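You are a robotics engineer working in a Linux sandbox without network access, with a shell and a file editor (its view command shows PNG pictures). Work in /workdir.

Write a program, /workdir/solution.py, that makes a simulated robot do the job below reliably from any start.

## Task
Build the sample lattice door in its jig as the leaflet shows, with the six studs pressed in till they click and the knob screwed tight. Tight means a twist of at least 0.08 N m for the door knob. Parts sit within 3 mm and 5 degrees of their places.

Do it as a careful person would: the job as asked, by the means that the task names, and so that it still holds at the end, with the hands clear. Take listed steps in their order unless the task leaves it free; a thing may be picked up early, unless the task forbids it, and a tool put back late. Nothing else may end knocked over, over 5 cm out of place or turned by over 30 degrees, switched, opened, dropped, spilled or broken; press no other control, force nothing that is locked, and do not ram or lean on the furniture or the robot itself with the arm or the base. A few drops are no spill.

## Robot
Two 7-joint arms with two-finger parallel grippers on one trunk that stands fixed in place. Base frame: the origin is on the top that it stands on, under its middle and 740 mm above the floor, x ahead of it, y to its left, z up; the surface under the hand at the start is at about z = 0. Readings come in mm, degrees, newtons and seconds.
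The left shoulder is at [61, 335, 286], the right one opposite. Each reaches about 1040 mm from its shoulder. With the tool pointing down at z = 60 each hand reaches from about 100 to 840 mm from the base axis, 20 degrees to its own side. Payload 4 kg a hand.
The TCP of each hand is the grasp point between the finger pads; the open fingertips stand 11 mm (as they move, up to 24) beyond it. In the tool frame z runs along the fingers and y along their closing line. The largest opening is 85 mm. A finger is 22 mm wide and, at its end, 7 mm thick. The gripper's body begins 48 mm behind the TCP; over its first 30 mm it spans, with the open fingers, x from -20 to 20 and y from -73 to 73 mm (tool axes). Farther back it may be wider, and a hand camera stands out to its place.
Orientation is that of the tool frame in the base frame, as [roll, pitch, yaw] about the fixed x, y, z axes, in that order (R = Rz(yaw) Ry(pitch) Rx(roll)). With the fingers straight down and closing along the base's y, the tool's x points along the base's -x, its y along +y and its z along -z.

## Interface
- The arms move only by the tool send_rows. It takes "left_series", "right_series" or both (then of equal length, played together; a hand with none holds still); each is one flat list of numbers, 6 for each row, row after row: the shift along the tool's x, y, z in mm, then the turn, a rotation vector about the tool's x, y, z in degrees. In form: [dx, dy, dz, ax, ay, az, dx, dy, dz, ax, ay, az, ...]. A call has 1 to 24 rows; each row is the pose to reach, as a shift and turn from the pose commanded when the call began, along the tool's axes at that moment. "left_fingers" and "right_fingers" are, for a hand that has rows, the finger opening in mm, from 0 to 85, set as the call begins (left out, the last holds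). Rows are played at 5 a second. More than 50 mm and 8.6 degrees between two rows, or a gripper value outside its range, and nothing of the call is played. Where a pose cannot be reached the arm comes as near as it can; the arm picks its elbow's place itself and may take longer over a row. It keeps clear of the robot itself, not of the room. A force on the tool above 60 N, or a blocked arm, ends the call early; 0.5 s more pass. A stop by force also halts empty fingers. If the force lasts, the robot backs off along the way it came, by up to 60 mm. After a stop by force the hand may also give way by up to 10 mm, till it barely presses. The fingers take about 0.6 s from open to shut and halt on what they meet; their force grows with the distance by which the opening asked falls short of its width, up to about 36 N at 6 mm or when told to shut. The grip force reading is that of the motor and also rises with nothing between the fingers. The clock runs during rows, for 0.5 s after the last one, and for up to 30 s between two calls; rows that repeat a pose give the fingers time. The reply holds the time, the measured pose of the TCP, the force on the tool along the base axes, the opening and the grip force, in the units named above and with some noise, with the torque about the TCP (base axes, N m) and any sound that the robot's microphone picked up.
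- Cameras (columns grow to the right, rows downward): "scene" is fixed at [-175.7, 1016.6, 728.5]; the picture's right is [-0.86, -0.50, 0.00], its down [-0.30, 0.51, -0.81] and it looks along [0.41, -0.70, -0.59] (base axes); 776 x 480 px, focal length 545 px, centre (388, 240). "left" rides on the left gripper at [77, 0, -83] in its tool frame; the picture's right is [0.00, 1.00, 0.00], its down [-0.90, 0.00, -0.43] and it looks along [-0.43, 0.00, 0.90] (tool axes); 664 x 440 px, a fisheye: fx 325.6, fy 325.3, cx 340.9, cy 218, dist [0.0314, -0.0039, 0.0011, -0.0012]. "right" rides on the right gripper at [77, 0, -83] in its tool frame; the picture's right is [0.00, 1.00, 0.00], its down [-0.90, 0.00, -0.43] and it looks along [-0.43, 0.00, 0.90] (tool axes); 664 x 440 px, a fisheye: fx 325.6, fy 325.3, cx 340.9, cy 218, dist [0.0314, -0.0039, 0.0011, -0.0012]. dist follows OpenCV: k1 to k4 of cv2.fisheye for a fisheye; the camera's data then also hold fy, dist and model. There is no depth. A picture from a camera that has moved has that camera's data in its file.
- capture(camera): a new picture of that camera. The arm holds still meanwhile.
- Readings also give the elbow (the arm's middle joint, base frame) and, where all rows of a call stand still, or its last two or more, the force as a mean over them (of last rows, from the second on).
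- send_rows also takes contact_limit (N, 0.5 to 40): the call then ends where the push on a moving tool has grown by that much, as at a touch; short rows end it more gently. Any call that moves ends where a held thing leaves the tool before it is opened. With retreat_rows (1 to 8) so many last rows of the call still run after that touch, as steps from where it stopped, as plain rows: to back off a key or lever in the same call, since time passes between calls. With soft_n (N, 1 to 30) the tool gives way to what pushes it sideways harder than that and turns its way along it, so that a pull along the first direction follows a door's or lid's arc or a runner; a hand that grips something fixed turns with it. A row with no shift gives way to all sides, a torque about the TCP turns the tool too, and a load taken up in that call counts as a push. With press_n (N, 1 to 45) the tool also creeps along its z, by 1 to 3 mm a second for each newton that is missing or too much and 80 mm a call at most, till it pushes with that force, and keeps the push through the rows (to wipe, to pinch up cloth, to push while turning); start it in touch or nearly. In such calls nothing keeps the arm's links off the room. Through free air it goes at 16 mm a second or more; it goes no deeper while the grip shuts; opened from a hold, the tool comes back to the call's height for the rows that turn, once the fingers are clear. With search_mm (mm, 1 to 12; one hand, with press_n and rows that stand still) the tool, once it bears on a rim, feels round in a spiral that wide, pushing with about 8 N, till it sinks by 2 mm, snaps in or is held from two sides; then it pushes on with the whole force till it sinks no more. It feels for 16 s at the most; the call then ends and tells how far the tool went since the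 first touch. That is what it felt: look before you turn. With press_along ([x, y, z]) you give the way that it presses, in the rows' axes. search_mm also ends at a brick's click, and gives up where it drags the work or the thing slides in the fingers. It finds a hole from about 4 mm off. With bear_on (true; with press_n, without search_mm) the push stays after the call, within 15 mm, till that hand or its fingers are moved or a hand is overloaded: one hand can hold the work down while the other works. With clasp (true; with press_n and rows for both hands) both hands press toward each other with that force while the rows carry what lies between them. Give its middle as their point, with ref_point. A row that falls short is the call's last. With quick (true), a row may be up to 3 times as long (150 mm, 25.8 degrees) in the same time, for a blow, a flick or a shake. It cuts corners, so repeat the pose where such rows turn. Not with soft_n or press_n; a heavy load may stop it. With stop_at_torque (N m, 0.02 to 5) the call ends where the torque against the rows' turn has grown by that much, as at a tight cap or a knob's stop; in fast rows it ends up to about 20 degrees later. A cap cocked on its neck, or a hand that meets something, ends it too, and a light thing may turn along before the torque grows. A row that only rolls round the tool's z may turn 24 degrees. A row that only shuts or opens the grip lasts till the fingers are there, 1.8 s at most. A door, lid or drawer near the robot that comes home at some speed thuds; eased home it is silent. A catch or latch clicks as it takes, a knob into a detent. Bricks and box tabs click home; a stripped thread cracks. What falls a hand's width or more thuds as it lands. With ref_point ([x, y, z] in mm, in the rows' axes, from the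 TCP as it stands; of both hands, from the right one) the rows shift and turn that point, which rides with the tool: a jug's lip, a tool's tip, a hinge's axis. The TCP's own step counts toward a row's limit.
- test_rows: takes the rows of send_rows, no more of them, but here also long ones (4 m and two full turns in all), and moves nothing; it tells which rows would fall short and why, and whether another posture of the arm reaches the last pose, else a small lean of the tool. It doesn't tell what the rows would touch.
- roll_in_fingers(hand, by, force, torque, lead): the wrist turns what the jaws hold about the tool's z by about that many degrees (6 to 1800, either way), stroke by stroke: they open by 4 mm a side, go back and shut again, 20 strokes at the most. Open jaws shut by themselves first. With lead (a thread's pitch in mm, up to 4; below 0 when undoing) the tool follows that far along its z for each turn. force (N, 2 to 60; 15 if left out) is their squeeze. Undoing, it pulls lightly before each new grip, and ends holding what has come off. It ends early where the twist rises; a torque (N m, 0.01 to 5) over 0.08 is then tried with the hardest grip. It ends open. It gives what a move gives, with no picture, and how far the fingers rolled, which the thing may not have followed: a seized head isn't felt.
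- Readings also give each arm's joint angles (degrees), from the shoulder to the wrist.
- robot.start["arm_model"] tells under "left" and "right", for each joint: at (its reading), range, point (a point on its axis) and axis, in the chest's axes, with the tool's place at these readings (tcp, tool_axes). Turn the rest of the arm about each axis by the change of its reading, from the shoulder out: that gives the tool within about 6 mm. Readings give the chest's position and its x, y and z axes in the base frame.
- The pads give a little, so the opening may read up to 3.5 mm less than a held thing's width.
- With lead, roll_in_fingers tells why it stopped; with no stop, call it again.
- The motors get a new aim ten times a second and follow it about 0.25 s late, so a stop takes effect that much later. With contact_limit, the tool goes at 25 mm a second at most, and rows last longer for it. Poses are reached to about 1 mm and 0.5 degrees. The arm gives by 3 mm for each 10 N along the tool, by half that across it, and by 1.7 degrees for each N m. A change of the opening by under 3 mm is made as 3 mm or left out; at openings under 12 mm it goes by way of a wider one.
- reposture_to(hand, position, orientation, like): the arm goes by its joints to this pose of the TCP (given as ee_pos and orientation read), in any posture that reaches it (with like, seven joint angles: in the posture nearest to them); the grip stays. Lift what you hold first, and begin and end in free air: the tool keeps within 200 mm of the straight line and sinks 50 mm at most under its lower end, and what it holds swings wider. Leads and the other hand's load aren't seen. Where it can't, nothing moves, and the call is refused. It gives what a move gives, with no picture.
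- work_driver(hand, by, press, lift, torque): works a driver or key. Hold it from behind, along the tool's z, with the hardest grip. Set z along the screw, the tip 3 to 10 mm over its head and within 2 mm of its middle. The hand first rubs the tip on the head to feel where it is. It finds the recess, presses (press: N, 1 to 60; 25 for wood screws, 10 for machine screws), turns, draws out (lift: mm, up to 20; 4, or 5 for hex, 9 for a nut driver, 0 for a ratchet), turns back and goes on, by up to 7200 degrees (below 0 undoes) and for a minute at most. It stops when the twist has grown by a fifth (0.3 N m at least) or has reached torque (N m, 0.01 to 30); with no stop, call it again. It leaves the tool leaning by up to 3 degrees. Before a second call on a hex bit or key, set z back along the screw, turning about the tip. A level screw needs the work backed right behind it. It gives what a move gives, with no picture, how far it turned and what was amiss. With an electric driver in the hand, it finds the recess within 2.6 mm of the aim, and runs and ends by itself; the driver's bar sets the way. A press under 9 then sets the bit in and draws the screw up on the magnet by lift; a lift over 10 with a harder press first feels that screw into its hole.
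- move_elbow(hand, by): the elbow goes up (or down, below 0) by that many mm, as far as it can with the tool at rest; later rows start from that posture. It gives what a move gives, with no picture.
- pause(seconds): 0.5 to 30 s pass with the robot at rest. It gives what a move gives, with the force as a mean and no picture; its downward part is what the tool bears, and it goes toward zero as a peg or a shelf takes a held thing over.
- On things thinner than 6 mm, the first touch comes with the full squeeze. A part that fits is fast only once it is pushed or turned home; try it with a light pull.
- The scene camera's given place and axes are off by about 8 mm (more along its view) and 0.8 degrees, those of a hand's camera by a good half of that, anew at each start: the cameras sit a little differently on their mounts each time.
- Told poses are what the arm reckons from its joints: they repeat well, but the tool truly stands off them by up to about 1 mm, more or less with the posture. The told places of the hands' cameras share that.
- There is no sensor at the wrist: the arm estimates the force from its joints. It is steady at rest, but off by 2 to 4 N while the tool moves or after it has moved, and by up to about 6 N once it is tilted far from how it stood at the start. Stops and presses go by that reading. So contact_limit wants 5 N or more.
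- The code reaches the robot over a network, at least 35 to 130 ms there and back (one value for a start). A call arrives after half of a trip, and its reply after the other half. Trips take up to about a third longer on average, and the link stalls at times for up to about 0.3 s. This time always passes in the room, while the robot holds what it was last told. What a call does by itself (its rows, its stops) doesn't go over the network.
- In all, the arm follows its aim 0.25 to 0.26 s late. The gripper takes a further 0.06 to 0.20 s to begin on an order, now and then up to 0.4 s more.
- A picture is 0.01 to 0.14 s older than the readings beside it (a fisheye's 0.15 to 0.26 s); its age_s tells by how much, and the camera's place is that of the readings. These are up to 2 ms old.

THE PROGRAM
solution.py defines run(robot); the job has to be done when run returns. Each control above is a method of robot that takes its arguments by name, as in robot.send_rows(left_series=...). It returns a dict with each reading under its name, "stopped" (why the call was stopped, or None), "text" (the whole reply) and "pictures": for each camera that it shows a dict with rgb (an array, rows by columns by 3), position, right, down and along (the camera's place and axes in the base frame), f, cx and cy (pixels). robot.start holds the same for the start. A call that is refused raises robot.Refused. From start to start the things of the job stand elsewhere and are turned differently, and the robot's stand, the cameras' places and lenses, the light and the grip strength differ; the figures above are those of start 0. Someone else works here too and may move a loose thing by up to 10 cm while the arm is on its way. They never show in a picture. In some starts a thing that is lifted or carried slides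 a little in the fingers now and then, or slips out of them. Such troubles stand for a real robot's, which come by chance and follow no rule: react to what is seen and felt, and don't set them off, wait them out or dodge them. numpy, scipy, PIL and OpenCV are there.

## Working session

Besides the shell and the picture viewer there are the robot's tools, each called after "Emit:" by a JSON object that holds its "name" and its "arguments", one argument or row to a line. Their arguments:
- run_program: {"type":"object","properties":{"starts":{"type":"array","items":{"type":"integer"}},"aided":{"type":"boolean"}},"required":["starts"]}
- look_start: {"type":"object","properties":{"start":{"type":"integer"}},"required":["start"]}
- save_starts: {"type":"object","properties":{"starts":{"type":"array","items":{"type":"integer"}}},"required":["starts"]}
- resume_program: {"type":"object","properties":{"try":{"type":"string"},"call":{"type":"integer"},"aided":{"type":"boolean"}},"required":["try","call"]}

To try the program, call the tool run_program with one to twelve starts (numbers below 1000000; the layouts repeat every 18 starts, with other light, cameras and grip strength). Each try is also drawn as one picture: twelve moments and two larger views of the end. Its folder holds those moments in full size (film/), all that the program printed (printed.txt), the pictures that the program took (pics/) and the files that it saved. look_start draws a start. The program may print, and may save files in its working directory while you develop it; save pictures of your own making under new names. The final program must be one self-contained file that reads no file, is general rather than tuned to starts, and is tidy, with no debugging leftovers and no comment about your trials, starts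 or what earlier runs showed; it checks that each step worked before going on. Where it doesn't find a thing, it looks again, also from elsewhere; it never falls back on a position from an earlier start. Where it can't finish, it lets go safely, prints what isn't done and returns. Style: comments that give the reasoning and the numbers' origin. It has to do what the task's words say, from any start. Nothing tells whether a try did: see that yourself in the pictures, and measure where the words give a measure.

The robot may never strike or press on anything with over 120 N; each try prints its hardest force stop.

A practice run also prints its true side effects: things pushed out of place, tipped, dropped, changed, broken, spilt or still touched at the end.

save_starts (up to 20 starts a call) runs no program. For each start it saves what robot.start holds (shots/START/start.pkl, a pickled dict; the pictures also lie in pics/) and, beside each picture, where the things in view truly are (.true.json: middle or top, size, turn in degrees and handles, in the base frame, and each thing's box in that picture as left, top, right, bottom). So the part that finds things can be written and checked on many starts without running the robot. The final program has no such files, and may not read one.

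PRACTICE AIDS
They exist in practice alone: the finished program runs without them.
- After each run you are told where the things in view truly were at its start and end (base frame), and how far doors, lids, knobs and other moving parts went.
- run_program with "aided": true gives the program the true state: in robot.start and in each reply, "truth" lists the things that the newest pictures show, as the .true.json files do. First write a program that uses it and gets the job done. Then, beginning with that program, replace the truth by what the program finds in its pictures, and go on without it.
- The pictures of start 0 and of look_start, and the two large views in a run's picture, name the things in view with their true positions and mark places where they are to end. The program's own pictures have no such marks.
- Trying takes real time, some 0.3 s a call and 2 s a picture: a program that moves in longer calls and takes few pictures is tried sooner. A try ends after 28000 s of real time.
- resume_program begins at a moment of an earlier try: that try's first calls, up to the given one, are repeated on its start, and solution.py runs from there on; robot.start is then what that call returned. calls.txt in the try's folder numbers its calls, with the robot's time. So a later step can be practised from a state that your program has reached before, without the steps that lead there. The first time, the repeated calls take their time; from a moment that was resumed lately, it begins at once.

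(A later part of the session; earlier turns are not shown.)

```bash
cd /workdir; cat dev/vis0.py dev/meas.py dev/m3.py
```

```text
import cv2,json,numpy as np,glob
def load(f):
    c=json.load(open(f.replace('.png','.json')))
    c={k:(np.array(v) if isinstance(v,list) else v) for k,v in c.items()}
    c['rgb']=cv2.imread(f)[:,:,::-1].copy()
    return c
def proj(c,P):
    d=np.asarray(P,float)-c['position']
    x,y,z=d@c['right'],d@c['down'],d@c['along']
    if 'dist' not in c: return np.stack([c['cx']+c['f']*x/z,c['cy']+c['f']*y/z],-1)
    r=np.hypot(x,y)+1e-9; t=np.arctan2(r,z); k=c['dist']; t2=t*t
    td=t*(1+t2*(k[0]+t2*(k[1]+t2*(k[2]+t2*k[3]))))
    return np.stack([c['cx']+c['f']*td*x/r,c['cy']+c['fy']*td*y/r],-1)
def pin(c,f=700,w=900,h=600):
    u,v=np.meshgrid(np.arange(w)-w/2,np.arange(h)-h/2-0)
    P=c['position']+c['along']*f-u[...,None]*c['right']-v[...,None]*c['down']
    m=proj(c,P).astype(np.float32)
    return cv2.remap(c['rgb'],m[...,0],m[...,1],cv2.INTER_CUBIC)
def ortho(c,x0,x1,y0,y1,z,s):
    # up = +x, left = +y
    xs=np.arange(x1,x0,-s); ys=np.arange(y1,y0,-s)
    Y,X=np.meshgrid(ys,xs)
    m=proj(c,np.stack([X,Y,np.full_like(X,z)],-1)).astype(np.float32)
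    return cv2.remap(c['rgb'],m[...,0],m[...,1],cv2.INTER_CUBIC)
def save(n,im): cv2.imwrite('/workdir/pics/'+n,im[:,:,::-1])
def grid(im,x1,y1,s,step=10):
    im=im.copy(); h,w=im.shape[:2]
    for y in range(int(np.floor(y1/step))*step,int(y1-w*s),-step):
        u=int(round((y1-y)/s)); cv2.line(im,(u,0),(u,8 if y%50 else 16),(255,0,0),1)
        if y%(2*step)==0: cv2.putText(im,str(y),(u-12,26),0,0.35,(0,0,255),1)
    for x in range(int(np.floor(x1/step))*step,int(x1-h*s),-step):
        v=int(round((x1-x)/s)); cv2.line(im,(0,v),(8 if x%50 else 16,v),(255,0,0),1)
        if x%(2*step)==0: cv2.putText(im,str(x),(18,v+4),0,0.35,(0,0,255),1)
    return im
def og(c,x0,x1,y0,y1,z,s): return grid(ortho(c,x0,x1,y0,y1,z,s),x1,y1,s)
import sys; sys.path.insert(0,'/workdir/dev')
from vis0 import *
from scipy.spatial.transform import Rotation as Rot
from scipy.optimize import least_squares
np.set_printoptions(precision=2,suppress=True,linewidth=170)
def mount(c,d):
    A=np.stack([c['right'],c['down'],c['along']],1)
    U,_,Vt=np.linalg.svd(A); A=U@Vt
    B=A@Rot.from_rotvec(np.radians(d[3:6])).as_matrix()
    o=dict(c); o['position']=c['position']+A@d[:3]; o['right'],o['down'],o['along']=B.T
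    if len(d)>6: o['f']=c['f']*(1+d[6]/100); o['fy']=c['fy']*(1+d[6]/100)
    return o
def inside(B,P): return ((P[:,None,:]>B[None,:,:,0])&(P[:,None,:]<B[None,:,:,1])).all(2).any(1)
def edge_samples(B,step=3.,floor=True):
    out=[]
    for bi,b in enumerate(B):
        for a in range(3):
            i,j=(a+1)%3,(a+2)%3
            L=b[a,1]-b[a,0]; n=max(1,int((L-2)/step))
            for si in (0,1):
                for sj in (0,1):
                    for t in (1+(np.arange(n)+.5)/n*(L-2))/L:
                        w=np.zeros(3); w[a]=t; w[i]=si; w[j]=sj; out.append((bi,a,*w))
    S=np.array(out); P=pts(B,S); a=S[:,1].astype(int); E=np.eye(3)
    occ=[]
    for si,sj in ((1,1),(1,-1),(-1,-1),(-1,1)):
        Q=P+.2*(si*E[(a+1)%3]+sj*E[(a+2)%3]); occ.append(inside(B,Q))
    n=np.sum(occ,0)
    return S[(n==1)|(n==3)]
def pts(B,S):
    b=B[S[:,0].astype(int)]; return b[:,:,0]+(b[:,:,1]-b[:,:,0])*S[:,2:]
def hidden(B,P,eye):
    d=eye-P; d=d/np.linalg.norm(d,axis=1)[:,None]; d[np.abs(d)<1e-9]=1e-9
    t0=(B[None,:,:,0]+.05-P[:,None])/d[:,None]; t1=(B[None,:,:,1]-.05-P[:,None])/d[:,None]
    lo=np.minimum(t0,t1).max(2); hi=np.maximum(t0,t1).min(2)
    return ((hi>lo)&(hi>0)).any(1)
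def T(pose):
    return Rot.from_euler('z',pose[2],degrees=True).as_matrix(),np.array([pose[0],pose[1],0.])
def fmask(c):
    if 'fm' not in c:
        m=np.zeros(c['rgb'].shape[:2],np.uint8)
        for s in (0,1):
            pl=np.array([(0,440),(60,350),(140,320),(150,290),(185,265),(235,265),(250,320),(225,400),(230,420),(340,420),(340,440)])
            if s: pl[:,0]=680-pl[:,0]
            cv2.fillPoly(m,[pl],1)
        c['fm']=cv2.dilate(m,np.ones((13,13),np.uint8))
    return c['fm']
def search(c,uv,tn,r):
    tn=tn/np.linalg.norm(tn,axis=1)[:,None]; n=np.stack([-tn[:,1],tn[:,0]],1)
    s=np.arange(-r-1,r+1.01,.25)
    im=c.setdefault('fl',c['rgb'].astype(np.float32)); pr=0
    for k in (-1.5,0,1.5):
        m=(uv[:,None]+n[:,None]*s[None,:,None]+k*tn[:,None]).astype(np.float32)
        pr=pr+cv2.remap(im,m[...,0],m[...,1],cv2.INTER_CUBIC)/3
    g=np.linalg.norm(pr[:,6:]-pr[:,:-6],axis=2)/1.5; s=s[3:-3]
    pk=(g[:,1:-1]>=g[:,2:])&(g[:,1:-1]>g[:,:-2])
    sc=np.where(pk,g[:,1:-1]*np.exp(-.5*(s[1:-1]/(r*.7))**2),0); i=sc.argmax(1)+1; I=np.arange(len(uv))
    a,b,cc=g[I,i-1],g[I,i],g[I,i+1]
    off=s[i]+.125*(a-cc)/np.minimum(a-2*b+cc,-1e-6)
    return uv+n*off[:,None],n,np.where(sc.max(1)>0,b,0)
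def observe(c,B,S,pose,r,gmin=7,maxd=330):
    R,t=T(pose); P=pts(B,S); W=P@R.T+t
    ok=~hidden(B,P,R.T@(c['position']-t))&(np.linalg.norm(W-c['position'],axis=1)<maxd)
    uv=proj(c,W); ok&=(uv[:,0]>12)&(uv[:,0]<652)&(uv[:,1]>12)&(uv[:,1]<428)&(np.hypot(uv[:,0]-c['cx'],uv[:,1]-c['cy'])<300)
    ok[ok]=fmask(c)[uv[ok,1].astype(int),uv[ok,0].astype(int)]==0
    tn=proj(c,W+np.eye(3)[S[:,1].astype(int)]@R.T)-uv
    ok&=np.linalg.norm(tn,axis=1)>.5
    if ok.sum()<5: return None
    S,uv,tn=S[ok],uv[ok],tn[ok]
    # drop samples with a parallel neighbour edge close by
    u=tn/np.linalg.norm(tn,axis=1)[:,None]; D=uv[:,None]-uv[None]; nn=np.abs(D[...,0]*u[:,None,1]-D[...,1]*u[:,None,0]); al=np.abs((D*u[:,None]).sum(2))
    near=((nn>.6)&(nn<3.5)&(al<4)&(np.abs(u@u.T)>.9)).any(1)
    q,n,g=search(c,uv,tn,r); k=(g>gmin)&~near
    return S[k],q[k],n[k],g[k]
def draw(c,B,S,pose,im,sc):
    R,t=T(pose); P=pts(B,S); ok=~hidden(B,P,R.T@(c['position']-t))
    for u in proj(c,P[ok]@R.T+t): cv2.circle(im,(int(((u[0]+.5)*sc-.5)*4),int(((u[1]+.5)*sc-.5)*4)),3,(0,0,255),-1,cv2.LINE_AA,2)
def box(*a): return np.array(a,float).reshape(3,2)
def jig(d):
    B=[box(-d['L'],d['L'],-d['W'],d['W'],d['z0'],d['H'])]
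    for s in (-1,1):
        B.append(box(*sorted((s*d['e0'],s*d['e1'])),-d['ew'],d['ew'],d['H']-1,d['fh']))
        for a,b in ((d['a0'],d['a1']),(d['b0'],d['b1'])): B.append(box(a,b,*sorted((s*d['s0'],s*d['s1'])),d['H']-1,d['fh']))
    B.append(box(d['p0'],d['p1'],-d['pw'],d['pw'],d['H']-1,d['ph'])); B.append(box(d['q0'],d['q1'],-d['pw'],d['pw'],d['H']-1,d['ph']))
    return np.array(B)
def loadall():
    fs=sorted(glob.glob('/workdir/runs/005_start16/pics/*.png'))[3:]+sorted(glob.glob('/workdir/runs/004_start16/pics/*.png'))[3:]
    return [dict(load(f),h='left' if 'left' in f else 'right') for f in fs]
from meas import *
import pickle
cs=loadall()
def cut(a,b,gaps):
    e=[a]+[v for c,w in gaps for v in (c-w/2,c+w/2)]+[b]; return list(zip(e[::2],e[1::2]))
def stile(d,s):
    B=[box(-170,170,-14,14,0,d['lap'])]
    a,b=d['mid']-d['lw']/2,d['mid']+d['lw']/2; e=d['end']
    B.append(box(-e,a,-14,14,1,20)); B.append(box(b,e,-14,14,1,d['pz'])); B.append(box(b,e,*sorted((-s*14,s*d['py'])),1,20))
    for x0,x1 in cut(b,e,[(d['c']+k*d['pitch'],d['pw_']) for k in (-1,0,1)]): B.append(box(x0,x1,-14,14,1,20))
    return np.array(B)
def rail(d,lo,hi):
    e=d['sh']; B=[box(-14,14,-e,e,0,d['pz']),box(-d['ry'] if lo=='b' else -d['my'] if lo else -14,d['my'] if hi else 14,-e,e,1,20)]
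    for s in (-1,1): B.append(box(-14,14,*sorted((s*e,s*85)),d['lap'],20))
    for s,k in ((-1,lo),(1,hi)):
        g=[] if not k else [(0,d['mw'])] if k=='m' else [(-d['by'],d['pw_']),(d['by'],d['pw_'])]
        for y0,y1 in cut(-e,e,g): B.append(box(*sorted((0,s*14)),y0,y1,1,20))
        if k=='m': B.append(box(*sorted((0,s*19)),-d['le'],d['le'],0,d['lz']))
    if hi=='b': B[1][0,1]=d['ry']
    return np.array(B)
def lbar(d):
    B=[box(-d['ll'],d['ll'],-5,5,0,d['nz'])]
    for a,b in cut(-d['ll'],d['ll'],[(k*d['pitch'],d['nw']) for k in (-1,0,1)]): B.append(box(a,b,-5,5,1,12))
    return np.array(B)
def sbar(d):
    B=[box(-5,5,-d['sl'],d['sl'],d['sz'],12)]
    for a,b in cut(-d['sl'],d['sl'],[(k*d['by'],d['sw']) for k in (-1,1)]): B.append(box(-5,5,a,b,0,11))
    return np.array(B)
def panel(d): return np.array([box(-d['PL'],d['PL'],-d['PW'],d['PW'],0,d['Ph']),box(-d['FL'],d['FL'],-d['FW'],d['FW'],1,d['Fh'])])
def rack(d): return np.array([box(-d['RL'],d['RL'],-d['RW'],d['RW'],0,d['RH'])])
def munt(d): return np.array([box(-d['ML'],d['ML'],-8,8,0,12)])
d,pose,cal=pickle.load(open('jig2.pk','rb'))
d.update(fh=17,e1=184,s1=98,H=12,lap=10,mid=-44,lw=29,end=141.5,pz=8,py=6,c=56,pitch=43,pw_=11.5,sh=56.5,ry=6,my=7,mw=17,by=19,le=56,lz=8,ll=93,nz=6,nw=11,sl=63.5,sz=6,sw=11,PL=41,PW=24,Ph=4,FL=33,FW=16,Fh=17,RL=112,RW=16,RH=20,ML=48)
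O={'jig':[jig,pose],'hs':[lambda d:stile(d,-1),[485,210,-90]],'ls':[lambda d:stile(d,1),[485,-152,-88]],
'kick':[lambda d:rail(d,'','m'),[445,506.5,86]],'lock':[lambda d:rail(d,'m','b'),[308,316.5,-84]],'head':[lambda d:rail(d,'b',''),[305,260,-90]],
'lb':[lbar,[369,-286,-90]],'sb1':[sbar,[252,-253,84]],'sb2':[sbar,[183,-215,-90]],'sb3':[sbar,[146,-86,-35]],'p1':[panel,[297,-349,4]],'p2':[panel,[337,-461,-71]],'rack':[rack,[432,358,-90]],'mu':[munt,[170,313,-100]]}
for k in O: O[k][1]=np.array(O[k][1],float)
per=np.zeros((len(cs),3))
def cam(i,cal,per):
    c=mount(cs[i],cal[cs[i]['h']]); c['position']=c['position']+per[i]; return c
from scipy.sparse import lil_matrix
def step(r,fd,fper):
    global d,cal,per
    keys=[k for k in d if k!='z0']; names=list(O); obs=[]
    for n in names:
        B=O[n][0](d); S=edge_samples(B,5 if n=='jig' else 2.5)
        for i in range(len(cs)):
            o=observe(cam(i,cal,per),B,S,O[n][1],r,maxd=300 if n=='jig' else 230)
            if o is not None and len(o[0])>5: obs.append((n,i,o))
    x0=np.r_[cal['left'],cal['right'],np.concatenate([O[n][1] for n in names]),[d[k] for k in keys]]
    def un(x): return {'left':x[:6],'right':x[6:12]},dict(zip(names,x[12:12+3*len(names)].reshape(-1,3))),{**d,**dict(zip(keys,x[12+3*len(names):]))}
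    def res(x,per):
        ca,ps,dd=un(x); Bs={n:O[n][0](dd) for n in names}; C=[cam(i,ca,per) for i in range(len(cs))]; Ts={n:T(ps[n]) for n in names}
        return np.concatenate([((proj(C[i],pts(Bs[n],S)@Ts[n][0].T+Ts[n][1])-q)*nn).sum(1) for n,i,(S,q,nn,g) in obs])
    e=res(x0,per); idx=np.concatenate([np.full(len(o[0]),i) for n,i,o in obs])
    J=np.stack([(res(x0+.01*v,per)-e)/.01 for v in np.eye(len(x0))],1)
    Jp=np.zeros((len(e),per.size))
    for a in range(3): Jp[np.arange(len(e)),idx*3+a]=(res(x0,per+.01*np.eye(3)[a])-e)/.01
    J=np.hstack([J,Jp]); lam=np.r_[np.full(len(x0)-len(keys),.5),np.full(len(keys),2 if fd else 1e6),np.full(per.size,40 if fper else 1e6)]
    pr=np.r_[np.zeros(len(x0)),per.ravel()]; dx=np.zeros(J.shape[1])
    for it in range(8):
        w=1/(1+((e+J@dx)/max(.5,r/4))**2); dx=-np.linalg.solve((J.T*w)@J+np.diag(lam),J.T@(w*e)+lam*pr)
    cal,ps,d=un(x0+dx[:len(x0)]); per=per+dx[len(x0):].reshape(-1,3)
    for n in names: O[n][1]=ps[n]
    print(r,len(e),np.median(np.abs(e+J@dx)).round(2))
if __name__=='__main__':
    for r,fd,fp in ((8,0,0),(6,0,0),(5,1,0),(4,1,1),(4,1,1),(3,1,1),(3,1,1),(2.5,1,1),(2.5,1,1),(2,1,1)): step(r,fd,fp)
    print(cal,{k:round(float(v),2) for k,v in d.items()},{n:O[n][1] for n in O})
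    print(np.c_[np.arange(len(cs)),per].round(1).tolist())
    pickle.dump((d,cal,per,{n:O[n][1] for n in O}),open('all.pk','wb'))
```

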